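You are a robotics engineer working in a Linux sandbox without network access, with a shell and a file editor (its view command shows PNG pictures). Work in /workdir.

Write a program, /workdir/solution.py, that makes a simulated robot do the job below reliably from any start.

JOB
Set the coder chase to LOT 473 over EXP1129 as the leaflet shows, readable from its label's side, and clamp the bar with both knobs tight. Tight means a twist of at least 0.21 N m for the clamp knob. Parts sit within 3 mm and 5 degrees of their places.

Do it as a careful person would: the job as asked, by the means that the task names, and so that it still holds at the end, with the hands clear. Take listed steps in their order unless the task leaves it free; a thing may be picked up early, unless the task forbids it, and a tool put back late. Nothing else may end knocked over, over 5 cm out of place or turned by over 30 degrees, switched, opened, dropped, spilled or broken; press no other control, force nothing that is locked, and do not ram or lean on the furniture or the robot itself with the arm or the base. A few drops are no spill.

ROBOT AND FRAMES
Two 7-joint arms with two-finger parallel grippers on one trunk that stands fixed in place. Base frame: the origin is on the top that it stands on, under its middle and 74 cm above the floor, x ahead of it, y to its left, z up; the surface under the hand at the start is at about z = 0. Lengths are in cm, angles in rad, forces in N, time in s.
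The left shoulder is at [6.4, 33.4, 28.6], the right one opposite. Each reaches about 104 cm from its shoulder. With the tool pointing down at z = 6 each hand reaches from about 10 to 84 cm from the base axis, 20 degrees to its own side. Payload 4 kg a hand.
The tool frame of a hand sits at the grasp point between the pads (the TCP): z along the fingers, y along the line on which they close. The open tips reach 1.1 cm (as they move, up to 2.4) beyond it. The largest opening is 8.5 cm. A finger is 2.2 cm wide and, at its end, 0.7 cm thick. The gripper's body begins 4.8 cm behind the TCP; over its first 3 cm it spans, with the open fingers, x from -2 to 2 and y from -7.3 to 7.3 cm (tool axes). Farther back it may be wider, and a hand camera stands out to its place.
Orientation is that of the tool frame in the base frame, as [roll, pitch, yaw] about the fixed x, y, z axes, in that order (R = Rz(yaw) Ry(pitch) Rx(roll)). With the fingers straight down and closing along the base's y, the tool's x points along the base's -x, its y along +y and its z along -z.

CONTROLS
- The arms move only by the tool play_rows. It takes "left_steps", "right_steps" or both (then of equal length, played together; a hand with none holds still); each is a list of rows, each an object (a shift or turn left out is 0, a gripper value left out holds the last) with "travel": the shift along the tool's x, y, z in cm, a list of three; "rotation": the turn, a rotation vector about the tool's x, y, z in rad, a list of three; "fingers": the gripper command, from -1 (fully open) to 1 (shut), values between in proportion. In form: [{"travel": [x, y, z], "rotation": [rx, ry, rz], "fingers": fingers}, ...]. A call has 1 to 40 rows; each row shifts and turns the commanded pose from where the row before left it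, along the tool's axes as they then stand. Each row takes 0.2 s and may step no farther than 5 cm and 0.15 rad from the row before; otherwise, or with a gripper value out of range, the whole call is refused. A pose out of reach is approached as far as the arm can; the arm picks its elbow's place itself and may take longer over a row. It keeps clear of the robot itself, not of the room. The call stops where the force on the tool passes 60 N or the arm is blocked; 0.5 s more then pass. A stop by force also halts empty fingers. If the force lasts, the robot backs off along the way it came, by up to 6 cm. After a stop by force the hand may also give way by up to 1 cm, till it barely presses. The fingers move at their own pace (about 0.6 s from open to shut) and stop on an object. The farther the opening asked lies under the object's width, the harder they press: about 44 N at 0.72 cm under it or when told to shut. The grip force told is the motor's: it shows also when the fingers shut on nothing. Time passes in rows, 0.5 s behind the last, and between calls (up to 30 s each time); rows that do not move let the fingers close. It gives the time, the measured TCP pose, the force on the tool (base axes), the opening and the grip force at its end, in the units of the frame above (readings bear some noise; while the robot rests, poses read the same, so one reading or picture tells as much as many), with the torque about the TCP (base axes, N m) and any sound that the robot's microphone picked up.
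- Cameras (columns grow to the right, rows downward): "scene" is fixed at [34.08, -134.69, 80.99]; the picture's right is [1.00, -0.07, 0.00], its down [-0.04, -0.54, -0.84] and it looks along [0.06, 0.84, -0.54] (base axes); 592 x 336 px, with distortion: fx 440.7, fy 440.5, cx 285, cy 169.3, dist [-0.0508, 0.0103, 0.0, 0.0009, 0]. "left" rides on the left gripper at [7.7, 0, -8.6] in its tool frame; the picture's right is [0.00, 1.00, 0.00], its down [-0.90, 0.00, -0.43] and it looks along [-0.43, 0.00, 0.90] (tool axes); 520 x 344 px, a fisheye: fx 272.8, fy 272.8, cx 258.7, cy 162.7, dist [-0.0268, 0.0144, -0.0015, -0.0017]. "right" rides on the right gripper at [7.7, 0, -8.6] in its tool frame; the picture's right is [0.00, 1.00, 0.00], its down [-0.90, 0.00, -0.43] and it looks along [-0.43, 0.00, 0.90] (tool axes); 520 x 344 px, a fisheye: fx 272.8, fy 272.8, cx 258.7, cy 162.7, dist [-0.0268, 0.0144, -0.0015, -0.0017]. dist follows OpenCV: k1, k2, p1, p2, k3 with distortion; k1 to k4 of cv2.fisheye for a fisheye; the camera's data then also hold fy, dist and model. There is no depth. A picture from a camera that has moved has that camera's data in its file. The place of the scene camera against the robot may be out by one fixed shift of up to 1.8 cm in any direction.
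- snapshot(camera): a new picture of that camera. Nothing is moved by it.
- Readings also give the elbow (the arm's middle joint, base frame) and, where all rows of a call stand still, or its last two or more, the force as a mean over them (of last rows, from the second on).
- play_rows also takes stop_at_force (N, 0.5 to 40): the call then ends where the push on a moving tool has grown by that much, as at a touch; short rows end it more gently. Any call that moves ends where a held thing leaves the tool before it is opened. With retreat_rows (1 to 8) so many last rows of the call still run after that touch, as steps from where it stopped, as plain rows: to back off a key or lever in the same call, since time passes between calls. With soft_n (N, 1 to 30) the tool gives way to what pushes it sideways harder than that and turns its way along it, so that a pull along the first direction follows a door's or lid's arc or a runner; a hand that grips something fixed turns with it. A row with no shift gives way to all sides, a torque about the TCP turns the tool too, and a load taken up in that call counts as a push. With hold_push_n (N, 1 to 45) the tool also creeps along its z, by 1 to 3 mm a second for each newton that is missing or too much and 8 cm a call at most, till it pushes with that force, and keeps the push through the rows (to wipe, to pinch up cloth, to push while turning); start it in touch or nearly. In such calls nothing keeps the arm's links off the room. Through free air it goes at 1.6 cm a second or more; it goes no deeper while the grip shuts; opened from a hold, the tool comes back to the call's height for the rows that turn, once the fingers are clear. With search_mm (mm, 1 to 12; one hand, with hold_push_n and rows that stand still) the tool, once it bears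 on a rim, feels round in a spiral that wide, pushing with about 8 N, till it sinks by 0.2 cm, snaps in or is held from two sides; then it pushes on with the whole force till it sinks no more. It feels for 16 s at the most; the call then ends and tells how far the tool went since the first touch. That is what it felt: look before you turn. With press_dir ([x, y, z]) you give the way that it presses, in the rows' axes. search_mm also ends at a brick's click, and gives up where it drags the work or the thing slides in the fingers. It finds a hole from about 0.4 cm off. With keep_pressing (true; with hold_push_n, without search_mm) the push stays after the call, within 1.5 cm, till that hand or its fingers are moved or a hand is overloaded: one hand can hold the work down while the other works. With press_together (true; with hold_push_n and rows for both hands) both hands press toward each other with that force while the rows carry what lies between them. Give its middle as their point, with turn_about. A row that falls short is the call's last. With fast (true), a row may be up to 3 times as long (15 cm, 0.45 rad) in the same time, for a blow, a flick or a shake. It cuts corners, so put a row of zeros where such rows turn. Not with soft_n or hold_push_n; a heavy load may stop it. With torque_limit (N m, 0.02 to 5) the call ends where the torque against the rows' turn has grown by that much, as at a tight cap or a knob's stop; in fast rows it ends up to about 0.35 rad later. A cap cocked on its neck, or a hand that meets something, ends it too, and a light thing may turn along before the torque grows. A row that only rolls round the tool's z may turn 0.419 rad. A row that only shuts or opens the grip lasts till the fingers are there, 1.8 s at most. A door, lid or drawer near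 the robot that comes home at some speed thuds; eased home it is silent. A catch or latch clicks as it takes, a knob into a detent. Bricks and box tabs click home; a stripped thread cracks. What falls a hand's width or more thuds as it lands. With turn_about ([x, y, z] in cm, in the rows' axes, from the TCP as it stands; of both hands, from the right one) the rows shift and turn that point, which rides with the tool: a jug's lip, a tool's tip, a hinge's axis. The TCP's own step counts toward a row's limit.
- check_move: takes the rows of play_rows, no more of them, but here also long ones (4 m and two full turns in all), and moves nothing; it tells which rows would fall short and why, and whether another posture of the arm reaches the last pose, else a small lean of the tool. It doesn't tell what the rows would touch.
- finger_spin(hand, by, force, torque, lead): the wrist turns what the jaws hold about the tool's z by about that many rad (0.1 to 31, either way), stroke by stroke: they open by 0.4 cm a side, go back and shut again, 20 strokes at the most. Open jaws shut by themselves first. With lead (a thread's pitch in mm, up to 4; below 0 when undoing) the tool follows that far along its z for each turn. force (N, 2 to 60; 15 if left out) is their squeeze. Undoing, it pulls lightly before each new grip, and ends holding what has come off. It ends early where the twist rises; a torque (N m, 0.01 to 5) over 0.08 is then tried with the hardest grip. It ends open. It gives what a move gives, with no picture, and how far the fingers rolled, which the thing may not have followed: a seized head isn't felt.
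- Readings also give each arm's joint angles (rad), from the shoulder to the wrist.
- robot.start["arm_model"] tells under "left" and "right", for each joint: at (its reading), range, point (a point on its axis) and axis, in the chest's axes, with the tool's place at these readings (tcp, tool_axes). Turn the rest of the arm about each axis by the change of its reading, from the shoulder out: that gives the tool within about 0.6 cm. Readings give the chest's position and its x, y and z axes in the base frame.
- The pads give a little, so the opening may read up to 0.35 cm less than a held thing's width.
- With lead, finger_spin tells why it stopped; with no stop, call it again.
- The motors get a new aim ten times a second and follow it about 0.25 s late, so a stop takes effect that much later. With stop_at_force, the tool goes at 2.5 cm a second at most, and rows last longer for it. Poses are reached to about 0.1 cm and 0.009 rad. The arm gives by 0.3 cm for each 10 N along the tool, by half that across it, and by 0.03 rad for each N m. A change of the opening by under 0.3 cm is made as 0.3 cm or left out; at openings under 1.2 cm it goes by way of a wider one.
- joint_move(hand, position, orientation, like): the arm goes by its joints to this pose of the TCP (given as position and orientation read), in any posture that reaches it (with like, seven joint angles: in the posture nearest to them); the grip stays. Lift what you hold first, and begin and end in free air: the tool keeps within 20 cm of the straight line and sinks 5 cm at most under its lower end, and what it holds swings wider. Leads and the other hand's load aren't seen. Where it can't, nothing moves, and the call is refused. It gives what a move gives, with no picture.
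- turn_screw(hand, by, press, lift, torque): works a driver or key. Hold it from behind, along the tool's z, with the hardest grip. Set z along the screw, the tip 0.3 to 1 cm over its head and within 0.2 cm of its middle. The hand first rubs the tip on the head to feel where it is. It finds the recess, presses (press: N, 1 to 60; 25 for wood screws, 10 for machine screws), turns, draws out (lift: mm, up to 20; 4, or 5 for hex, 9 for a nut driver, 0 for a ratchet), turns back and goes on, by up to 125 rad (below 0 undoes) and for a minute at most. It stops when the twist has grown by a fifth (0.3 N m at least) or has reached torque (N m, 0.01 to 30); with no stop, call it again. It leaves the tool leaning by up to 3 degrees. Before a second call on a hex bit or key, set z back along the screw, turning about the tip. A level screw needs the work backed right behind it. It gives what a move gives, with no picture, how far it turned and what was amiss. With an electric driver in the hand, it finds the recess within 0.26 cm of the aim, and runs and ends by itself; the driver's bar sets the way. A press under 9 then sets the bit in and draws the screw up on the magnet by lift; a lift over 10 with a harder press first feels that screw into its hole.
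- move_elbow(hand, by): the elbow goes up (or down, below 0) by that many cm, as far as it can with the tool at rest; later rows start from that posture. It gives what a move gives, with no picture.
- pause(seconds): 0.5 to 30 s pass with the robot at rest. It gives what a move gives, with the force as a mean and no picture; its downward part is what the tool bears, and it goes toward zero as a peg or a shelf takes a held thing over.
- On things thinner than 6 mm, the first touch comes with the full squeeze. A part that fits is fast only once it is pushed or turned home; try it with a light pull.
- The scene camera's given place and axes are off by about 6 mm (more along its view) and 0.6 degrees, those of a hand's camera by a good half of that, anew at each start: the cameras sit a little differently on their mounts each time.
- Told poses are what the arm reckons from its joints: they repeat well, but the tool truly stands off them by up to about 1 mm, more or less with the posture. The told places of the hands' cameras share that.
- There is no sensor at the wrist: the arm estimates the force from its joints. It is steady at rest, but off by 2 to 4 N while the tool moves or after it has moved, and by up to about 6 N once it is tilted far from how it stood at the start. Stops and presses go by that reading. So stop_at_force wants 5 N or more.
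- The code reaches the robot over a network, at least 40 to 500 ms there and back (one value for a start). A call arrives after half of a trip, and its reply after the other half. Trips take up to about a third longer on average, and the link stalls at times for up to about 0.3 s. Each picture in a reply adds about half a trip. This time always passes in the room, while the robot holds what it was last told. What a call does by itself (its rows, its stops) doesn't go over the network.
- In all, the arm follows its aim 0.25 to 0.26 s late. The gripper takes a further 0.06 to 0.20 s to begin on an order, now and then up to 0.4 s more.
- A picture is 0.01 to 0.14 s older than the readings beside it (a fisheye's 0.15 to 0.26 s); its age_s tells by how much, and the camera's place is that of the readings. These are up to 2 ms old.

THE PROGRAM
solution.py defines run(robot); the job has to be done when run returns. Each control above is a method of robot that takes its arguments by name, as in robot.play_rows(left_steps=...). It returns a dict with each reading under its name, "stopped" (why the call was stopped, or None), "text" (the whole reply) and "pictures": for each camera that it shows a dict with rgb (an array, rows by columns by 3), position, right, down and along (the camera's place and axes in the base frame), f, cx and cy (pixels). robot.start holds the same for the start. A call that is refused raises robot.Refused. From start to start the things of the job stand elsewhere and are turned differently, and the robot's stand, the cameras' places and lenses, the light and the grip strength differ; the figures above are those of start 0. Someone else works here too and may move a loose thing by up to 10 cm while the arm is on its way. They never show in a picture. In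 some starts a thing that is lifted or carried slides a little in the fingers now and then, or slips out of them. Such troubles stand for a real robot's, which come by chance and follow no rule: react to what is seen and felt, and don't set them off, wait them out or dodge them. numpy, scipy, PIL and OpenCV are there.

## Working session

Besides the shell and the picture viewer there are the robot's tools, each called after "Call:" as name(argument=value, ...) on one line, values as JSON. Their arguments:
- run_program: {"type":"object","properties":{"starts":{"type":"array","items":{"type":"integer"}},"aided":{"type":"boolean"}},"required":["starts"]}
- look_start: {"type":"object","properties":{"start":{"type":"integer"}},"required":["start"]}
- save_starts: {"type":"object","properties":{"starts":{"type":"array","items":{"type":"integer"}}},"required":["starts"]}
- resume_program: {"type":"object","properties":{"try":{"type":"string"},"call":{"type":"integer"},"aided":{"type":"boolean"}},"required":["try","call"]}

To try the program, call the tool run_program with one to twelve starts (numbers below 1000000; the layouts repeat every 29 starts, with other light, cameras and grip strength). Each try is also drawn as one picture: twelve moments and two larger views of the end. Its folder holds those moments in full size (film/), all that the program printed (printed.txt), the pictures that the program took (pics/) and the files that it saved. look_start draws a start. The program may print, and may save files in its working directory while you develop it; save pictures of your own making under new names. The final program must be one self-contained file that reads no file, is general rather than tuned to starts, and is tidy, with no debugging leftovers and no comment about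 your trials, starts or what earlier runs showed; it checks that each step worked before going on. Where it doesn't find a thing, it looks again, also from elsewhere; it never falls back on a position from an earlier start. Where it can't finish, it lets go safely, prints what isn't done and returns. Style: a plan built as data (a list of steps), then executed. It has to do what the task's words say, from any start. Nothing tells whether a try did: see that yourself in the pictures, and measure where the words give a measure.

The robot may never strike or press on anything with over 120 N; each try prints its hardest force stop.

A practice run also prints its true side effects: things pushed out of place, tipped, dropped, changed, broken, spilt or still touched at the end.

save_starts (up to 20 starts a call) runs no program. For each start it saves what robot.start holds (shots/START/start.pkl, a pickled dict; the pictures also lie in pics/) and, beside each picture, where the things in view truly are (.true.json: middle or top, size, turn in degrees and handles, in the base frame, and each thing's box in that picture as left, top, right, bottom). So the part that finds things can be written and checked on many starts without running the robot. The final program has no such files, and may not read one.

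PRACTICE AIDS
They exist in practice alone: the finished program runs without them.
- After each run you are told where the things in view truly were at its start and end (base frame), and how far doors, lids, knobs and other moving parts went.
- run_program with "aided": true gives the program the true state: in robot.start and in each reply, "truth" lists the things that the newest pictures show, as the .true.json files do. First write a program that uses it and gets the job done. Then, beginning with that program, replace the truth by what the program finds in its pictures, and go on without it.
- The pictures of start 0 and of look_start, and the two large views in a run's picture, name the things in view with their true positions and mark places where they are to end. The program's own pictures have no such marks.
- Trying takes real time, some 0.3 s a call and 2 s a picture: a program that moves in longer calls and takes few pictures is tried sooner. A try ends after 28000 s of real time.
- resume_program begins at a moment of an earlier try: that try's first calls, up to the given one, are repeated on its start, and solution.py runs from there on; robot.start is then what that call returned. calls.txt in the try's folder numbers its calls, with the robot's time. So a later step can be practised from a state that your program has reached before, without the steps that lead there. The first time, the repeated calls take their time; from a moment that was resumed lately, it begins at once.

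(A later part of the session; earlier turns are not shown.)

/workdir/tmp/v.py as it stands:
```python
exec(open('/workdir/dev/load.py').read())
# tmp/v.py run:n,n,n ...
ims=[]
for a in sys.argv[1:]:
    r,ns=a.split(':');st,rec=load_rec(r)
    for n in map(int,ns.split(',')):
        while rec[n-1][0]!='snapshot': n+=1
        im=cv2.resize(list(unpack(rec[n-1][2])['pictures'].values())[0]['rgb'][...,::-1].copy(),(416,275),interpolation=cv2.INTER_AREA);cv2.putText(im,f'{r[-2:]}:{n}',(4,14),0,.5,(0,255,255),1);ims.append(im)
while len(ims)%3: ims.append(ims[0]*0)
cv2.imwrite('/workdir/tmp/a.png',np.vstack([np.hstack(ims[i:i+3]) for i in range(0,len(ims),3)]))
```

Call:
run_program(starts=[62,64,65,66,67,68])

```text
start 62: the program ran to its end; ended at 1705 s after 942 calls; force stops 0; side effects: none; picture: runs/029_start62/film.png
truly, at the start (base frame, cm): coder chase middle [36.1, -27.8, 3.4], turned -54.0 degrees; letter l type block middle [47.6, -61.3, 1.9], turned 73.0 degrees; letter o type block middle [27.0, -6.7, 2.0], turned 68.0 degrees; letter t type block middle [56.3, -55.4, 1.9], turned -147.0 degrees; four type block middle [4.4, -23.2, 1.9], turned 65.0 degrees; seven type block middle [40.3, -47.6, 1.9], turned -96.0 degrees; three type block middle [32.0, 7.7, 1.9], turned -67.0 degrees; letter e type block middle [43.5, -55.0, 1.9], turned 83.0 degrees; letter x type block middle [6.7, -14.1, 1.9], turned -55.0 degrees; letter p type block middle [55.3, -30.3, 1.9], turned 12.0 degrees; one type block middle [27.1, 2.9, 1.9], turned -167.0 degrees; one type block middle [71.4, -48.8, 1.9], turned -29.0 degrees; two type block middle [44.9, -13.9, 1.9], turned -46.0 degrees; nine type block middle [25.8, -36.4, 1.9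], turned -112.0 degrees; clamp bar middle [42.2, -18.5, 0.5], turned -47.0 degrees; clamp knob middle [19.4, 5.7, 1.0], turned -44.0 degrees
truly, at the end (base frame, cm): coder chase middle [36.1, -27.7, 3.4], turned -54.0 degrees; letter l type block middle [34.2, -20.7, 2.3], turned -54.0 degrees; letter t type block middle [36.9, -24.4, 2.3], turned -54.0 degrees; four type block middle [39.6, -28.0, 2.3], turned -54.0 degrees; seven type block middle [40.9, -29.9, 2.3], turned -54.0 degrees; letter e type block middle [30.1, -23.8, 2.3], turned -55.0 degrees; letter x type block middle [31.4, -25.6, 2.3], turned -54.0 degrees; letter p type block middle [32.7, -27.5, 2.3], turned -54.0 degrees; one type block middle [35.3, -31.1, 2.3], turned -54.0 degrees; one type block middle [34.0, -29.3, 2.3], turned -54.0 degrees; two type block middle [36.7, -32.9, 2.3], turned -54.0 degrees; nine type block middle [38.0, -34.8, 2.3], turned -54.0 degrees; clamp bar middle [36.1, -27.7, 4.7], turned -54.0 degrees; clamp knob middle [30.1, -19.5, 6.1], turned -126.0 degrees; clamp knob middle [42.1, -36.0, 6.1], turned 154.0 degrees; leaflet middle [60.6, -5.4, 13.3], turned -44.0 degrees
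set O in line 1: the type O does not go into its place
set T in line 1: the type T was not gripped
The chase is set and clamped.

start 64: the program ran to its end; ended at 1913 s after 866 calls; force stops 0; side effects: none; picture: runs/029_start64/film.png
truly, at the start (base frame, cm): coder chase middle [35.7, -26.5, 3.4], turned -45.0 degrees; letter l type block middle [39.9, -8.7, 1.9], turned -1.0 degrees; letter o type block middle [6.3, -13.5, 1.9], turned 41.0 degrees; letter t type block middle [51.0, -17.4, 1.9], turned 15.0 degrees; four type block middle [11.1, 5.2, 1.9], turned 116.0 degrees; seven type block middle [62.5, -28.8, 1.9], turned 111.0 degrees; three type block middle [21.5, -27.4, 1.9], turned 132.0 degrees; letter e type block middle [71.8, -46.3, 1.9], turned 33.0 degrees; letter x type block middle [20.7, 1.0, 1.9], turned -123.0 degrees; letter p type block middle [60.6, -39.8, 2.0], turned 4.0 degrees; one type block middle [27.0, -0.5, 1.9], turned 7.0 degrees; one type block middle [33.3, -53.5, 1.9], turned 31.0 degrees; two type block middle [56.6, -27.1, 1.9], turned 168.0 degrees; nine type block middle [40.1, -42.5, 1.9], turned -154.0 degrees; clamp bar middle [40.6, -19.0, 0.5], turned 136.0 degrees; clamp knob middle [25.8, -35.4, 1.0], turned -16.0 degrees
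truly, at the end (base frame, cm): coder chase middle [35.7, -26.5, 3.4], turned -45.0 degrees; letter l type block middle [32.8, -19.9, 2.3], turned -45.0 degrees; letter o type block middle [34.4, -21.5, 2.3], turned -45.0 degrees; letter t type block middle [35.9, -23.1, 2.3], turned -45.0 degrees; four type block middle [39.2, -26.3, 2.3], turned -45.0 degrees; seven type block middle [40.7, -27.9, 2.3], turned -45.0 degrees; three type block middle [42.3, -29.4, 2.3], turned -44.0 degrees; letter e type block middle [29.1, -23.6, 2.3], turned -45.0 degrees; letter x type block middle [30.7, -25.1, 2.3], turned -45.0 degrees; letter p type block middle [32.3, -26.8, 2.3], turned -45.0 degrees; one type block middle [35.4, -29.9, 2.3], turned -45.0 degrees; one type block middle [33.9, -28.4, 2.3], turned -45.0 degrees; two type block middle [37.1, -31.5, 2.3], turned -46.0 degrees; nine type block middle [38.6, -33.1, 2.3], turned -45.0 degrees; clamp bar middle [35.7, -26.5, 4.7], turned 135.0 degrees; clamp knob middle [25.8, -35.4, 1.0], turned -16.0 degrees
set 4 in line 1: the type 4 was not gripped
set 4 in line 1: the type 4 was not gripped
lay the bar over the studs: the bar does not lie on the type
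lay the bar over the studs: the bar is not in sight
lay the bar over the studs: the bar is not in sight
lay the bar over the studs: the bar is not in sight
lay the bar over the studs: the bar is not in sight
lay the bar over the studs: the bar is not in sight
lay the bar over the studs: the bar is not in sight
lay the bar over the studs: the bar is not in sight
Not done: lay the bar over the studs; put a knob on the left stud; put a knob on the right stud; tighten the left knob; tighten the right knob; clear the hands

start 65: the program ran to its end; ended at 1648 s after 855 calls; force stops 0; side effects: none; picture: runs/029_start65/film.png
truly, at the start (base frame, cm): coder chase middle [36.3, -26.7, 3.4], turned -46.0 degrees; letter l type block middle [25.8, -36.0, 1.9], turned 159.0 degrees; letter o type block middle [31.3, -40.9, 1.9], turned 67.0 degrees; letter t type block middle [36.7, -42.3, 1.9], turned -57.0 degrees; four type block middle [23.5, 2.6, 1.9], turned 142.0 degrees; seven type block middle [59.4, -28.9, 1.9], turned 91.0 degrees; three type block middle [9.7, 1.0, 1.9], turned -146.0 degrees; letter e type block middle [39.1, -53.5, 1.9], turned 153.0 degrees; letter x type block middle [6.5, -11.2, 1.9], turned -53.0 degrees; letter p type block middle [28.8, -49.2, 1.9], turned 88.0 degrees; one type block middle [27.9, -1.1, 1.9], turned 176.0 degrees; one type block middle [51.8, -64.2, 1.9], turned -103.0 degrees; two type block middle [58.0, -21.0, 1.9], turned 144.0 degrees; nine type block middle [63.1, -53.1, 1.9], turned -80.0 degrees; clamp bar middle [44.7, -20.7, 0.5], turned -46.0 degrees; clamp knob middle [41.5, -8.8, 1.0], turned -15.0 degrees
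truly, at the end (base frame, cm): coder chase middle [36.3, -26.6, 3.4], turned -46.0 degrees; letter l type block middle [33.5, -20.0, 2.3], turned -46.0 degrees; letter o type block middle [35.1, -21.6, 2.3], turned -46.0 degrees; letter t type block middle [36.7, -23.2, 2.3], turned -46.0 degrees; four type block middle [39.8, -26.5, 2.3], turned -46.0 degrees; seven type block middle [41.3, -28.0, 2.3], turned -46.0 degrees; three type block middle [42.9, -29.7, 2.3], turned -46.0 degrees; letter e type block middle [29.7, -23.5, 2.3], turned -46.0 degrees; letter x type block middle [31.3, -25.2, 2.3], turned -46.0 degrees; letter p type block middle [32.9, -26.8, 2.3], turned -46.0 degrees; one type block middle [34.4, -28.5, 2.3], turned -46.0 degrees; one type block middle [36.0, -30.0, 2.3], turned -46.0 degrees; two type block middle [37.6, -31.7, 2.3], turned -46.0 degrees; nine type block middle [39.1, -33.3, 2.3], turned -46.0 degrees; clamp bar middle [36.3, -26.6, 4.7], turned -46.0 degrees; clamp knob middle [29.2, -19.3, 6.1], turned -57.0 degrees
set O in line 1: the type O was not gripped
set 3 in line 1: the type 3 has to be taken in another way
The chase is set and clamped.

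start 66: the program ran to its end; ended at 379 s after 158 calls; force stops 0; side effects: none; picture: runs/029_start66/film.png
truly, at the start (base frame, cm): coder chase middle [35.7, -26.5, 3.4], turned -45.0 degrees; letter l type block middle [58.8, -53.6, 1.9], turned -57.0 degrees; letter o type block middle [9.4, -2.3, 1.9], turned -176.0 degrees; letter t type block middle [36.2, -52.3, 1.9], turned 114.0 degrees; four type block middle [19.1, 5.5, 1.9], turned -49.0 degrees; seven type block middle [39.1, -42.7, 1.9], turned 29.0 degrees; three type block middle [38.8, -16.4, 1.9], turned 27.0 degrees; letter e type block middle [32.6, -39.8, 1.9], turned -10.0 degrees; letter x type block middle [33.9, -11.2, 1.9], turned -157.0 degrees; letter p type block middle [45.8, -16.6, 1.9], turned -124.0 degrees; one type block middle [38.6, -5.5, 1.9], turned 170.0 degrees; one type block middle [46.2, -24.7, 1.9], turned 17.0 degrees; two type block middle [37.2, 2.1, 1.9], turned -152.0 degrees; nine type block middle [46.9, -51.6, 1.9], turned 155.0 degrees; clamp bar middle [58.5, -26.5, 0.5], turned -54.0 degrees; clamp knob middle [6.8, -20.2, 1.0], turned -44.0 degrees
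truly, at the end (base frame, cm): coder chase middle [35.7, -26.5, 3.4], turned -45.0 degrees; letter l type block middle [32.8, -19.9, 2.3], turned -46.0 degrees; letter o type block middle [9.4, -2.4, 1.9], turned -176.0 degrees; letter t type block middle [36.2, -52.3, 1.9], turned 114.0 degrees; four type block middle [19.1, 5.5, 1.9], turned -49.0 degrees; seven type block middle [39.1, -42.7, 1.9], turned 29.0 degrees; three type block middle [38.8, -16.4, 1.9], turned 27.0 degrees; letter e type block middle [32.6, -39.8, 1.9], turned -10.0 degrees; letter x type block middle [33.9, -11.2, 1.9], turned -157.0 degrees; letter p type block middle [45.8, -16.6, 1.9], turned -124.0 degrees; one type block middle [38.6, -5.5, 1.9], turned 170.0 degrees; one type block middle [46.2, -24.7, 1.9], turned 17.0 degrees; two type block middle [37.2, 2.1, 1.9], turned -152.0 degrees; nine type block middle [46.9, -51.6, 1.9], turned 155.0 degrees; clamp bar middle [58.5, -26.5, 0.5], turned -54.0 degrees; clamp knob middle [6.8, -20.2, 1.0], turned -44.0 degrees
set O in line 1: the type O was not gripped
set O in line 1: the type O is not where it was
set O in line 1: the type O was not gripped
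set O in line 1: the type O is not where it was
set O in line 1: the type O is not where it was
set O in line 1: the type O is not where it was
set O in line 1: the type O is not where it was
set O in line 1: the type O is not where it was
Not done: set O in line 1; set T in line 1; set 4 in line 1; set 7 in line 1; set 3 in line 1; set E in line 2; set X in line 2; set P in line 2; set 1 in line 2; set 1 in line 2; set 2 in line 2; set 9 in line 2; lay the bar over the studs; put a knob on the left stud; put a knob on the right stud; tighten the left knob; tighten the right knob; clear the hands

start 67: the program ran to its end; ended at 1625 s after 928 calls; force stops 0; side effects: none; picture: runs/029_start67/film.png
truly, at the start (base frame, cm): coder chase middle [21.2, 3.7, 3.4], turned -91.0 degrees; letter l type block middle [7.0, -22.2, 1.9], turned -51.0 degrees; letter o type block middle [12.0, 25.1, 1.9], turned 123.0 degrees; letter t type block middle [7.5, 4.1, 1.9], turned 176.0 degrees; four type block middle [22.5, 20.0, 1.9], turned -65.0 degrees; seven type block middle [32.1, -14.2, 1.9], turned 105.0 degrees; three type block middle [33.9, 34.2, 1.9], turned 138.0 degrees; letter e type block middle [7.6, -16.2, 1.9], turned 92.0 degrees; letter x type block middle [29.5, 19.4, 1.9], turned -177.0 degrees; letter p type block middle [39.8, -13.1, 1.9], turned -149.0 degrees; one type block middle [14.8, 43.6, 1.9], turned 91.0 degrees; one type block middle [-0.3, -16.7, 1.9], turned -172.0 degrees; two type block middle [11.0, 15.7, 1.9], turned -166.0 degrees; nine type block middle [30.5, -33.4, 1.9], turned 141.0 degrees; clamp bar middle [35.2, 3.4, 0.5], turned 66.0 degrees; clamp knob middle [2.6, 20.8, 1.0], turned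 18.0 degrees
truly, at the end (base frame, cm): coder chase middle [21.3, 3.8, 3.4], turned -91.0 degrees; letter l type block middle [24.0, 10.5, 2.3], turned -91.0 degrees; letter o type block middle [23.9, 8.3, 2.3], turned -91.0 degrees; letter t type block middle [23.9, 6.0, 2.3], turned -91.0 degrees; four type block middle [23.9, 1.5, 2.3], turned -91.0 degrees; seven type block middle [23.8, -0.7, 2.3], turned -91.0 degrees; three type block middle [23.8, -3.0, 2.3], turned -91.0 degrees; letter e type block middle [18.7, 10.6, 2.3], turned -91.0 degrees; letter x type block middle [18.7, 8.3, 2.3], turned -91.0 degrees; letter p type block middle [18.7, 6.0, 2.3], turned -91.0 degrees; one type block middle [18.7, 1.6, 2.3], turned -91.0 degrees; one type block middle [18.7, 3.8, 2.3], turned -91.0 degrees; two type block middle [18.6, -0.7, 2.3], turned -91.0 degrees; nine type block middle [18.6, -2.9, 2.3], turned -91.0 degrees; clamp bar middle [21.3, 3.8, 4.7], turned 90.0 degrees; clamp knob middle [21.2, -6.4, 6.1], turned -27.0 degrees
set T in line 1: the type T slipped out of the fingers
put a knob on the right stud: the knob has to be taken in another way
The chase is set and clamped.

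start 68: the program ran to its end; ended at 1501 s after 874 calls; force stops 0; side effects: none; picture: runs/029_start68/film.png
truly, at the start (base frame, cm): coder chase middle [31.1, -30.4, 3.4], turned 167.0 degrees; letter l type block middle [36.6, -50.0, 1.9], turned 60.0 degrees; letter o type block middle [8.6, -14.8, 1.9], turned -64.0 degrees; letter t type block middle [60.2, -24.7, 1.9], turned 25.0 degrees; four type block middle [37.4, -5.1, 1.9], turned 128.0 degrees; seven type block middle [73.8, -26.2, 1.9], turned 163.0 degrees; three type block middle [29.8, -4.8, 1.9], turned -95.0 degrees; letter e type block middle [63.7, -32.1, 1.9], turned -59.0 degrees; letter x type block middle [25.0, 4.6, 1.9], turned 56.0 degrees; letter p type block middle [40.4, -52.6, 1.9], turned 143.0 degrees; one type block middle [22.4, 0.0, 1.9], turned -30.0 degrees; one type block middle [47.5, -58.2, 1.9], turned 151.0 degrees; two type block middle [33.4, 2.6, 1.9], turned 154.0 degrees; nine type block middle [49.2, -28.9, 1.9], turned 142.0 degrees; clamp bar middle [40.1, -17.4, 0.5], turned -48.0 degrees; clamp knob middle [52.2, -20.5, 1.0], turned -60.0 degrees
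truly, at the end (base frame, cm): coder chase middle [31.1, -30.4, 3.4], turned 166.0 degrees; letter l type block middle [37.0, -34.5, 2.3], turned 167.0 degrees; letter o type block middle [34.8, -33.9, 2.3], turned 166.0 degrees; letter t type block middle [32.7, -33.5, 2.3], turned 167.0 degrees; four type block middle [28.3, -32.4, 2.3], turned 166.0 degrees; seven type block middle [26.1, -31.8, 2.3], turned 166.0 degrees; three type block middle [23.9, -31.3, 2.3], turned 166.0 degrees; letter e type block middle [38.3, -29.5, 2.3], turned 166.0 degrees; letter x type block middle [36.0, -28.9, 2.3], turned 167.0 degrees; letter p type block middle [33.8, -28.3, 2.3], turned 166.0 degrees; one type block middle [31.6, -27.9, 2.3], turned 166.0 degrees; one type block middle [29.5, -27.3, 2.3], turned 166.0 degrees; two type block middle [27.3, -26.8, 2.3], turned 166.0 degrees; nine type block middle [25.1, -26.2, 2.3], turned 166.0 degrees; clamp bar middle [31.0, -30.3, 4.7], turned -14.0 degrees; clamp knob middle [41.0, -32.8, 6.1], turned -103.0 degrees
set L in line 1: the type L was not gripped
set 4 in line 1: the type 4 was not gripped
lay the bar over the studs: the bar has slid too far in the fingers
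lay the bar over the studs: the bar has slid too far in the fingers
The chase is set and clamped.
```

```bash
cd /workdir; f(){ awk -v a="$2" -v b="$3" '$0~a{f=1} $0~b{f=0} f' runs/$1/log.txt | grep -v "joint_move\|^new" | sed -E 's/\((left|right) hand\): the force on the tool changed by as much as was asked//; s/, /,/g; s/-0\.0\b/0/g; s/\b0\.0\b/0/g' | cut -c1-150 | head -${4:-40}; }; declare -f f > dev/f.sh; f 029_start66 "===== 2 " "===== 3 " 44; echo; f 029_start64 "===== 14 " "===== 15 " 24;  echo; f 029_start68 "===== 14 " "===== 15 " 60
```

```text
===== 2 set O in line 1 264.3 call 99
# 103 snap right
take right the type O [0.193,-0.091,0,0,0,-0.261] [9.516,-2.368,3.8,-176.129] 0.973 4.0 [-0.707,0,1.385,177.701,0,28.677]
feel [-0.041,0.047,-0.04,-0.259,-0.115,0.161] [1.5,0.2,-0.8]
gripped 2.8 32.5
# 108 snap right
  fit type O 0
forget the type O [9.516,-2.368,3.8,-176.129]
TROUBLE the type O was not gripped
# 114 snap right
# 116 snap right
forget the type O [9.504,-2.358,3.8,-176.285]
TROUBLE the type O is not where it was
# 119 snap right
# 121 snap right
take right the type O [-0.049,-0.01,0,0,0,-0.205] [9.542,-2.34,3.8,-176.587] 0.972 4.8 [-0.707,0,1.385,177.701,0,28.677]
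feel [0.019,0.049,-0.041,0.213,-0.056,0.325] [-0.5,0.6,1.2]
gripped 2.8 32.6
# 126 snap right
  fit type O 0
forget the type O [9.542,-2.34,3.8,-176.587]
TROUBLE the type O was not gripped
# 132 snap right
# 134 snap right
forget the type O [9.487,-2.348,3.8,-176.747]
TROUBLE the type O is not where it was
# 137 snap right
# 139 snap right
forget the type O [9.47,-2.328,3.8,-176.167]
TROUBLE the type O is not where it was
# 142 snap right
# 144 snap right
forget the type O [9.484,-2.338,3.8,-177.312]
TROUBLE the type O is not where it was
# 147 snap right
# 149 snap right
forget the type O [9.497,-2.346,3.8,-177.669]
TROUBLE the type O is not where it was
# 152 snap right
# 154 snap right
forget the type O [9.466,-2.347,3.8,-177.427]
TROUBLE the type O is not where it was
real 424 cpu 80

===== 14 lay the bar over the studs 737.7 call 384
# 387 snap right
  bar met [0.517,1.0,0.5]
  fit bar  1.0
take right the bar [-0.462,-0.414,0,0,0,1.94] [40.619,-19.045,1.0,135.94] 0 3.6 [4.139,0,1.776,179.101,0,17.97]
feel [-0.043,0.029,0.109,0.141,-0.057,-0.247] [0.4,2.6,0.8]
gripped 2.97 26.2
# 392 snap right
  bar met [0.448,1.0,0.75]
  fit bar  1.0
held [0.012,0.06,0.086,0.176,0.275,-0.398]
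# 396 snap right
  bar met [0.133,0.854,0.438]
  fit bar  0.854
load [-0.027,0.002,-0.168,0.009,-1.875,0.024]
chase fit [-0.037,-0.234,-0.007,-0.001,-0.006,0.253] [0,1.0,0.875]
# 399 play_rows {'stop_at_force': 8.0} stopped in row 5  762.2
feel [0.059,0.052,-0.213,-0.202,-0.166,-0.087] [-0.4,-0.3,-1.9]
# 403 snap right
  bar met [0.067,0.964,0.688]
  fit bar  0.964
seated [-0.052,0.146,0.52,0.003,-0.011,0.143] True
forget the bar [35.682,-26.556,5.22,134.755]
TROUBLE the bar does not lie on the type

===== 14 lay the bar over the studs 785.3 call 413
# 416 snap left
  bar met [0.905,1.0,0.875]
  fit bar  1.0
take left the bar [-0.028,0.094,0,0,0,0.276] [40.051,-17.416,1.0,-47.724] 0 5.0 [1.8,0,1.662,180.0,0,0]
feel [-0.013,0.018,0.072,-0.034,0,0.175] [-1.2,0.5,0.9]
gripped 2.97 23.3
# 421 snap left
  bar met [0.974,1.0,0.75]
  fit bar  1.0
held [0.06,-0.044,0.01,-0.078,-0.043,-0.192]
# 425 snap left
  bar met [0.351,0.582,0.438]
  fit bar  0.582
load [0.034,-0.003,0.081,-0.008,-0.656,0.234]
chase fit [-0.036,0.049,-0.004,-0.001,-0.003,0.174] [0.375,0.957,1.0]
TROUBLE the bar has slid too far in the fingers
# 429 snap left
  bar met [1.0,0.927,0.375]
  fit bar  1.0
load [-0.008,-0.006,0.018,-0.015,0.714,0.068]
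# 432 play_rows {'stop_at_force': 6} stopped in row 9  815.2
feel [0.009,-0.013,-0.395,-0.059,-0.155,0.216] [-0.5,0.5,-1.6]
# 437 snap left
  bar met [0.892,1.0,1.0]
  fit bar  1.0
take left the bar [-0.029,0.051,0,0,0,-0.133] [38.016,-13.943,1.0,-45.133] 0 5.0 [1.8,0,1.662,180.0,0,0]
feel [-0.024,0.026,0.052,-0.378,-0.114,-0.041] [0.9,-0.6,0.6]
gripped 2.97 23.5
# 442 snap left
  bar met [0.974,1.0,1.0]
  fit bar  1.0
held [0.046,-0.047,0.06,0.365,-0.089,-0.054]
# 446 snap left
  bar met [0.395,0.582,0.5]
  fit bar  0.582
load [0.04,-0.003,0.076,0.014,-0.993,0.284]
chase fit [0.011,0.04,-0.022,0,-0.011,-0.001] [0.5,0.979,0.923]
TROUBLE the bar has slid too far in the fingers
# 450 snap left
  bar met [1.0,0.891,0.375]
  fit bar  1.0
load [0,-0.008,-0.001,-0.019,0.715,0.069]
# 453 play_rows {'stop_at_force': 6} stopped in row 9  844.2
feel [0.028,-0.04,-0.398,0.255,-0.281,-0.096] [-0.1,0,-1.0]
# 458 snap left
  bar met [0.865,1.0,0.875]
  fit bar  1.0
take left the bar [0.035,0.112,0,0,0,0.101] [38.104,-13.946,1.0,-44.899] 0 5.0 [1.8,0,1.662,180.0,0,0]
feel [0.095,0.037,0.002,-0.091,0.286,0.021] [-0.7,0.5,1.3]
gripped 2.97 22.9
# 463 snap left
  bar met [1.0,1.0,0.938]
  fit bar  1.0
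held [-0.095,-0.041,0.004,0.164,0.369,-0.082]
# 467 snap left
  bar met [0.342,0.741,0.438]
  fit bar  0.741
load [0.037,-0.006,0.066,-0.023,-0.494,0.233]
chase fit [0.037,-0.027,-0.006,0,-0.009,-0.009] [0.5,1.0,0.923]
```

```bash
cd /workdir; python3 tmp/v.py 029_start66:103,108,114,116,134 029_start64:396,403 029_start68:425,446; . dev/f.sh; f 029_start62 "===== 2 " "===== 3 " 70
```

```text
===== 2 set O in line 1 251.7 call 96
# 101 snap right
take right the type O [-0.223,0.204,0,0,0,0.206] [27.165,-6.35,3.8,67.938] 0.966 4.8 [0.358,0,1.47,0,-170.833,0]
feel [0.012,0.004,0.022,-0.162,-0.057,-0.275] [0.9,-0.3,0.4]
gripped 2.81 36.1
# 106 snap right
  fit type O 0.873
held [0.036,-0.038,0.004,0,0,0]
# 112 snap right
  fit type O 0.975
load [0,0,0,0,0,0]
chase fit [-0.031,0.03,0.017,-0.003,0.015,-0.006] [0.916,0.976,0.895]
# 115 play_rows {'stop_at_force': 8.0} stopped in row 2  302.2
feel [0.516,-0.01,-3.407,-0.179,0.35,-0.445] [-0.3,0,-0.1]
# 116 play_rows {'hold_push_n': 6,'search_mm': 4,'press_dir': [-0.16523866705526577,-0.0074882100634584975,0.9862251820045179]} stopped in row 2 (righ
searched [-0.23,0.044,-1.917,-0.214,0.233,0.12] [('stopped','stopped in row 2 (right hand): it sank and bears again,or is held from two sides; the com
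# 119 snap right
  fit type O 0.976
load [0.043,0.004,0.016,-0.295,2.698,0.318]
chase fit [0.017,0.03,0.01,0.001,0.013,-0.014] [0.916,0.902,0.895]
# 122 play_rows {'stop_at_force': 8.0} stopped in row 1  319.4
feel [0.239,0.16,-3.433,-0.271,0.111,-0.177] [1.4,0.2,0.8]
# 123 play_rows {'hold_push_n': 6,'search_mm': 4,'press_dir': [-0.11474668839366439,-0.013502455385996752,0.9933030158019438]} stopped in row 2 (right
searched [-0.117,0.32,-2.143,0.76,0.397,-0.576] [('stopped','stopped in row 2 (right hand): it sank and bears again,or is held from two sides; the com
# 126 snap right
  fit type O 0.98
load [0.005,0.003,0.039,-0.185,2.26,0.074]
chase fit [-0.038,-0.027,0.007,-0.003,0.013,0.085] [0.926,0.96,0.952]
# 129 play_rows {'stop_at_force': 8.0} stopped in row 1  331.5
feel [0.277,0.139,-3.441,-0.152,0.064,-0.042] [0.7,1.0,0.3]
# 130 play_rows {'hold_push_n': 6,'search_mm': 4,'press_dir': [-0.0749297072727424,-0.014551114541008946,0.9970826465412158]} stopped in row 2 (right 
searched [-0.078,-0.09,-1.936,0.708,-0.108,-0.044] [('stopped','stopped in row 2 (right hand): it sank and bears again,or is held from two sides; the 
TROUBLE the type O does not go into its place
# 136 snap right
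  fit type O 0.972
load [0.053,0.004,-0.004,-0.183,2.226,-0.032]
# 139 play_rows {'stop_at_force': 6} stopped in row 9  353.5
feel [-0.008,-0.034,-0.364,0.023,-0.099,0.327] [0,1.0,0.7]
# 145 snap right
take right the type O [-0.667,0.048,0,0,0,-0.951] [29.048,-46.333,3.8,-90.951] 0.989 4.8 [0.25,0,1.199,180.0,0,0]
feel [0.036,-0.067,0.049,0.034,0.287,0.15] [0.3,0.9,-0.6]
gripped 2.81 35.8
# 150 snap right
  fit type O 0.975
held [-0.057,0.029,0.061,0,0,0]
# 155 snap right
  fit type O 0.983
load [0,0,0,0,0,0]
chase fit [0.063,0,-0.02,0.003,-0.021,0.113] [0.863,1.0,0.9]
# 158 play_rows {'stop_at_force': 8.0} stopped in row 4  386.7
feel [-0.039,-0.032,-0.047,0.025,0.116,0.183] [0.8,1.1,0.8]
# 162 snap right
  fit type O 0.992
seated [-0.037,0.012,-0.111,0.006,0.042,-1.203] True
```

View /workdir/tmp/a.png

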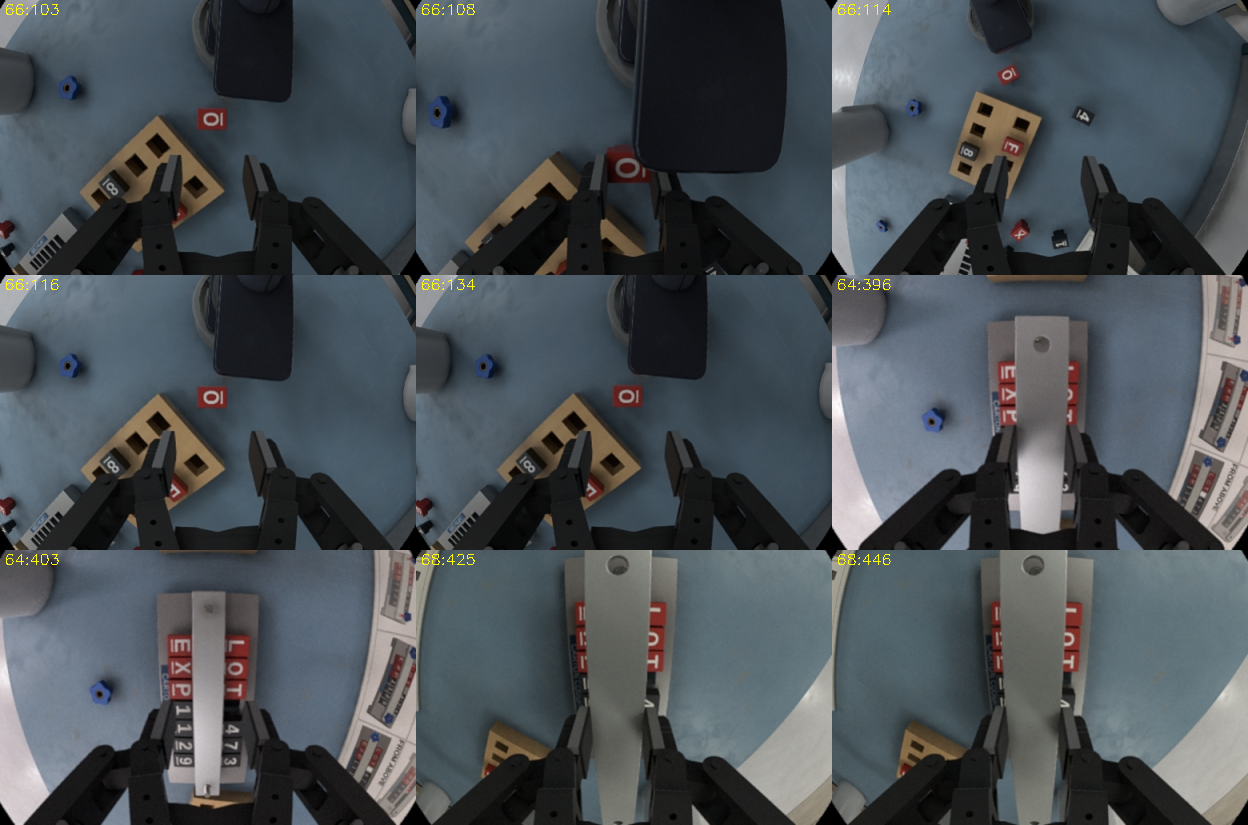

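```bash
cd /workdir; wc -l dev/p*.py; cat dev/p0_head.py dev/p1_geom.py dev/p2_arm.py
```

```text
   18 dev/p0_head.py
  125 dev/p1_geom.py
  135 dev/p2_arm.py
  292 dev/p3_picture.py
   78 dev/p4_room.py
  377 dev/p5_parts.py
  255 dev/p6_hand.py
  213 dev/p7_cell.py
  233 dev/p8_grips.py
  363 dev/p9_job.py
 2089 total
"""Set the coder chase to LOT 473 over EXP1129 and clamp the bar with both knobs.

Lengths are in cm, angles in rad, forces in N.  The job is the list PLAN at the end of this file.
"""
import collections
import contextlib
import copy
import heapq
import itertools
import math
from dataclasses import dataclass, field

import cv2
import numpy as np
from scipy.ndimage import map_coordinates
from scipy.optimize import least_squares, minimize
from scipy.spatial.transform import Rotation

# ---------------------------------------------------------------- geometry

UP = np.array([0.0, 0.0, 1.0])


class Trouble(Exception):
    """A step did not work out."""


class Declined(Trouble):
    """The robot refused a call."""


def wrap(angle):
    return (angle + math.pi) % (2 * math.pi) - math.pi


def turn(rotvec):
    return Rotation.from_rotvec(rotvec).as_matrix()


def turn_vector(matrix):
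    return Rotation.from_matrix(matrix).as_rotvec()


def frame(position=(0, 0, 0), rotvec=(0, 0, 0)):
    """A 4 x 4 pose."""
    pose = np.eye(4)
    pose[:3, :3], pose[:3, 3] = turn(np.array(rotvec, float)), position
    return pose


def flat(x, y, yaw, z=0.0):
    """The pose of something that stands level."""
    return frame((x, y, z), (0, 0, yaw))


def yaw_of(pose):
    return math.atan2(pose[1, 0], pose[0, 0])


def inverse(pose):
    return np.linalg.inv(pose)


def apply(pose, points):
    return np.asarray(points, float) @ pose[:3, :3].T + pose[:3, 3]


def shifted(pose, shift):
    """The pose moved along the base axes."""
    return frame(shift) @ pose


def raised(pose, height):
    return shifted(pose, (0, 0, height))


def apart(a, b):
    """Distance and angle between two poses."""
    return np.linalg.norm(a[:3, 3] - b[:3, 3]), np.linalg.norm(turn_vector(a[:3, :3].T @ b[:3, :3]))


def between(a, b, share):
    """The pose part of the straight way from a to b."""
    step = inverse(a) @ b
    return a @ frame(step[:3, 3] * share, turn_vector(step[:3, :3]) * share)


def pointing_down(x, y, z, yaw, lean=0.0):
    """A tool pose with the camera toward yaw, leaning about the line on which the fingers close."""
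    return flat(x, y, yaw, z) @ frame(rotvec=(math.pi, 0, 0)) @ frame(rotvec=(0, lean, 0))


@dataclass
class Box:
    pose: np.ndarray
    half: np.ndarray

    def grown(self, margin):
        return Box(self.pose, self.half + margin)

    def distance(self, points):
        beyond = np.abs((points - self.pose[:3, 3]) @ self.pose[:3, :3]) - self.half
        return np.linalg.norm(np.maximum(beyond, 0), axis=-1) + np.minimum(beyond.max(axis=-1), 0)

    def hides(self, eye, points):
        """Whether the box lies between the eye and each point."""
        start = (eye - self.pose[:3, 3]) @ self.pose[:3, :3]
        way = (points - eye) @ self.pose[:3, :3]
        way = np.where(np.abs(way) < 1e-9, 1e-9, way)
        a, b = (-self.half - start) / way, (self.half - start) / way
        enter, leave = np.minimum(a, b).max(axis=-1), np.maximum(a, b).min(axis=-1)
        return (enter < leave) & (enter < 0.998) & (leave > 0)


def box(pose, low, high):
    """A box between two corners that are given in the axes of pose."""
    low, high = np.array(low, float), np.array(high, float)
    return Box(pose @ frame((low + high) / 2), (high - low) / 2)


@dataclass
class Rod:
    a: np.ndarray
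    b: np.ndarray
    radius: float

    def distance(self, points):
        way = self.b - self.a
        share = np.clip((points - self.a) @ way / max(way @ way, 1e-9), 0, 1)
        return np.linalg.norm(points - self.a - share[..., None] * way, axis=-1) - self.radius

    def hides(self, eye, points):
        sight, way, gap = points - eye, self.b - self.a, eye - self.a
        ss, sw, sg = (sight * sight).sum(-1), sight @ way, sight @ gap
        share = np.clip((ss * (way @ gap) - sw * sg) / np.maximum(ss * (way @ way) - sw * sw, 1e-9), 0, 1)
        along = np.clip((sw * share - sg) / ss, 0, 1)
        return self.distance(eye + along[..., None] * sight) < 0


def rod(a, b, radius):
    return Rod(np.array(a, float), np.array(b, float), radius)


# ---------------------------------------------------------------- the robot's body

FULL_OPENING = 8.5
MAST = [rod((0, 0, 9), (-16, 0, 74), 2.3), rod((-16, 0, 74), (-16, 0, 92), 3.0),
        rod((0, 0, 0), (0, 0, 4), 4.6), box(np.eye(4), (-11.5, -3.2, 8.5), (8.2, 3.2, 13))]
PALM = np.array([(0, 0, -9.5, 4.1), (0, 0, -13, 4.1), (0, 0, -17, 4.1), (0, 0, -21, 4.1), (0, 0, -26, 4.6),
                 (7.7, 0, -10.2, 2.4), (4.8, 0, -12, 1.6), (-4.4, 0, -11.5, 2.3),
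                 (5.6, -3, -17, 2.3), (5.6, 0, -17, 2.3), (5.6, 3, -17, 2.3)])
JOINT_MARGINS = (0.1, 0.1, 0, 0.015, 0.1, 0.08, 0.1)
LEVERS = np.array([70, 70, 40, 55, 20, 35, 14])


def tip_reach(opening):
    """How far the finger tips stand beyond the TCP: they swing forward as they close."""
    return math.sqrt(5.712 ** 2 - (min(opening, FULL_OPENING) / 2 - 0.49) ** 2) - 3.24


def hand_balls(opening):
    """Balls (x, y, z, radius) in the tool's axes that cover the hand."""
    tip, half, balls = tip_reach(opening), opening / 2, []
    for side in (-1, 1):
        balls += [(x, side * (half + 0.35), tip - back, 0.4) for x in (-0.75, 0, 0.75) for back in (0.4, 1.1)]
        balls += [(x, side * (half + 0.6), tip - 2.3, 0.8) for x in (-0.45, 0.45)]
        balls += [(0, side * (half + 1.2), tip - 4.6, 1.7), (0, side * (0.55 * half + 3.0), -5.5, 2.0)]
    return np.vstack([balls, PALM])


def finger_boxes(tool, opening):
    """What the fingers and their links cover in the hand's own pictures."""
    tip, half, boxes = tip_reach(opening), opening / 2, [box(tool, (-2.2, -4.5, -9), (2.2, 4.5, -4.6))]
    for side in (-1, 1):
        for width, inner, outer, near, far in ((1.2, -0.05, 0.9, 0.1, -1.5), (1.2, -0.05, 1.5, -1.5, -3.9),
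                                               (2.0, -0.2, 3.6, -3.4, -9)):
            low, high = sorted((side * (half + inner), side * (half + outer)))
            boxes.append(box(tool, (-width, low, tip + far), (width, high, tip + near)))
    return boxes


class Arm:
    """The links and joints of one arm."""

    def __init__(self, name, start):
        model = start["arm_model"][name]
        points, axes = np.array(model["point"]), np.array(model["axis"])
        tcp = np.array(model["tcp"])
        for j, angle in enumerate(model["at"]):
            back = turn(-axes[j] / np.linalg.norm(axes[j]) * angle)
            points[j + 1:] = (points[j + 1:] - points[j]) @ back.T + points[j]
            axes[j + 1:] = axes[j + 1:] @ back.T
            tcp = back @ (tcp - points[j]) + points[j]
        self.name = name
        self.signs = np.sign(axes.sum(axis=1))
        self.limits = np.array(model["range"])
        self.shoulder = np.array([*points[0, :2], points[1, 2]]) + start["chest position"]
        self.upper, self.fore = points[3, 2] - points[1, 2], points[5, 2] - points[3, 2]
        self.hand = tcp[2] - points[5, 2]

    def posture(self, tools):
        """The joint angles, with the elbow straight above the line from shoulder to wrist, for an array of poses."""
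        way = tools[:, :3, 3] - self.hand * tools[:, :3, 2] - self.shoulder
        length, out = np.linalg.norm(way, axis=1), np.hypot(way[:, 0], way[:, 1])
        bend = (length ** 2 - self.upper ** 2 - self.fore ** 2) / (2 * self.upper * self.fore)
        q = np.zeros((len(tools), 7))
        q[:, 0], q[:, 3] = np.arctan2(way[:, 1], way[:, 0]), np.arccos(np.clip(bend, -1, 1))
        q[:, 1] = np.arctan2(out, way[:, 2]) - np.arctan2(self.fore * np.sin(q[:, 3]),
                                                          self.upper + self.fore * np.cos(q[:, 3]))
        forearm = Rotation.from_euler("ZY", np.c_[q[:, 0], q[:, 1] + q[:, 3]]).as_matrix()
        rest = forearm.transpose(0, 2, 1) @ tools[:, :3, :3] * (-1, -1, 1)
        side = np.where(rest[:, 0, 2] < 0, -1, 1)
        q[:, 4] = np.arctan2(side * rest[:, 1, 2], side * rest[:, 0, 2])
        q[:, 5] = side * np.arccos(np.clip(rest[:, 2, 2], -1, 1))
        q[:, 6] = np.arctan2(side * rest[:, 2, 1], -side * rest[:, 2, 0])
        return q * self.signs

    def links(self, postures):
        """The tool poses, elbows and wrists for an array of joint angles."""
        q = postures * self.signs
        upper = Rotation.from_euler("ZYZ", q[:, :3]).as_matrix()
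        fore = upper @ Rotation.from_rotvec(q[:, 3:4] * (0, 1, 0)).as_matrix()
        elbows = self.shoulder + self.upper * upper[:, :, 2]
        wrists = elbows + self.fore * fore[:, :, 2]
        tools = np.tile(np.eye(4), (len(q), 1, 1))
        tools[:, :3, :3] = fore @ Rotation.from_euler("ZYZ", q[:, 4:]).as_matrix() * (-1, -1, 1)
        tools[:, :3, 3] = wrists + self.hand * tools[:, :3, 2]
        return tools, elbows, wrists

    def room(self, postures):
        """How far each posture keeps from the ends of the joints and from a stretched arm."""
        room = np.minimum(postures - self.limits[:, 0], self.limits[:, 1] - postures) - JOINT_MARGINS
        return np.minimum(room.min(axis=1), postures[:, 3] - 0.25)

    def link_balls(self, elbows, wrists):
        """Centres and radii of the balls that cover the upper arm and the forearm."""
        shares = np.linspace(0, 1, 7)[None, :, None]
        upper = self.shoulder + (elbows[:, None] - self.shoulder) * shares[:, 2:]
        fore = elbows[:, None] + (wrists - elbows)[:, None] * shares[:, 1:]
        return np.concatenate([upper, fore], axis=1), np.array([6, 6, 6, 6.5, 7, 6, 5.5, 5, 5, 5, 5.5])

    def column(self):
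        return [rod((*self.shoulder[:2], 0), self.shoulder - 12 * UP, 4.8),
                rod(self.shoulder - 10 * UP, self.shoulder, 6.0)]

    def solids(self, tool, elbow):
        """The arm as it stands in the way of the other one, or of a camera."""
        wrist = tool[:3, 3] - self.hand * tool[:3, 2]
        return self.column() + [rod(self.shoulder, elbow, 6.0), rod(elbow, wrist, 5.5),
                                rod(wrist, apply(tool, (0, 0, -10)), 5.0)]

    def polar(self, tool):
        """A tool pose as the wrist's bearing, distance and height, the hand's spin and its tilt."""
        way = tool[:3, 3] - self.hand * tool[:3, 2] - self.shoulder
        bearing = math.atan2(way[1], way[0])
        axes = turn(-bearing * UP) @ tool[:3, :3]
        pivot = np.cross(-UP, axes[:, 2])
        tilt = pivot * math.acos(np.clip(-axes[2, 2], -1, 1)) / max(np.linalg.norm(pivot), 1e-9)
        return np.array([bearing, math.hypot(*way[:2]), way[2], yaw_of(turn(-tilt) @ axes), *tilt[:2]])

    def from_polar(self, values):
        """The tool poses for an array of polar values."""
        bearing, out, height, spin = values[:, :4].T
        zero = np.zeros(len(values))
        axes = (Rotation.from_rotvec(np.c_[zero, zero, bearing]) * Rotation.from_rotvec(np.c_[values[:, 4:], zero])
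                * Rotation.from_rotvec(np.c_[zero, zero, spin])).as_matrix() * (1, -1, -1)
        tools = np.tile(np.eye(4), (len(values), 1, 1))
        tools[:, :3, :3] = axes
        tools[:, :3, 3] = (self.shoulder + np.c_[out * np.cos(bearing), out * np.sin(bearing), height]
                           + self.hand * axes[:, :, 2])
        return tools


def sweep(a, b):
    """Postures, close together, on the joints' straight way from a to b."""
    return np.linspace(a, b, int(np.linalg.norm((b - a) * LEVERS) / 2) + 2)
```

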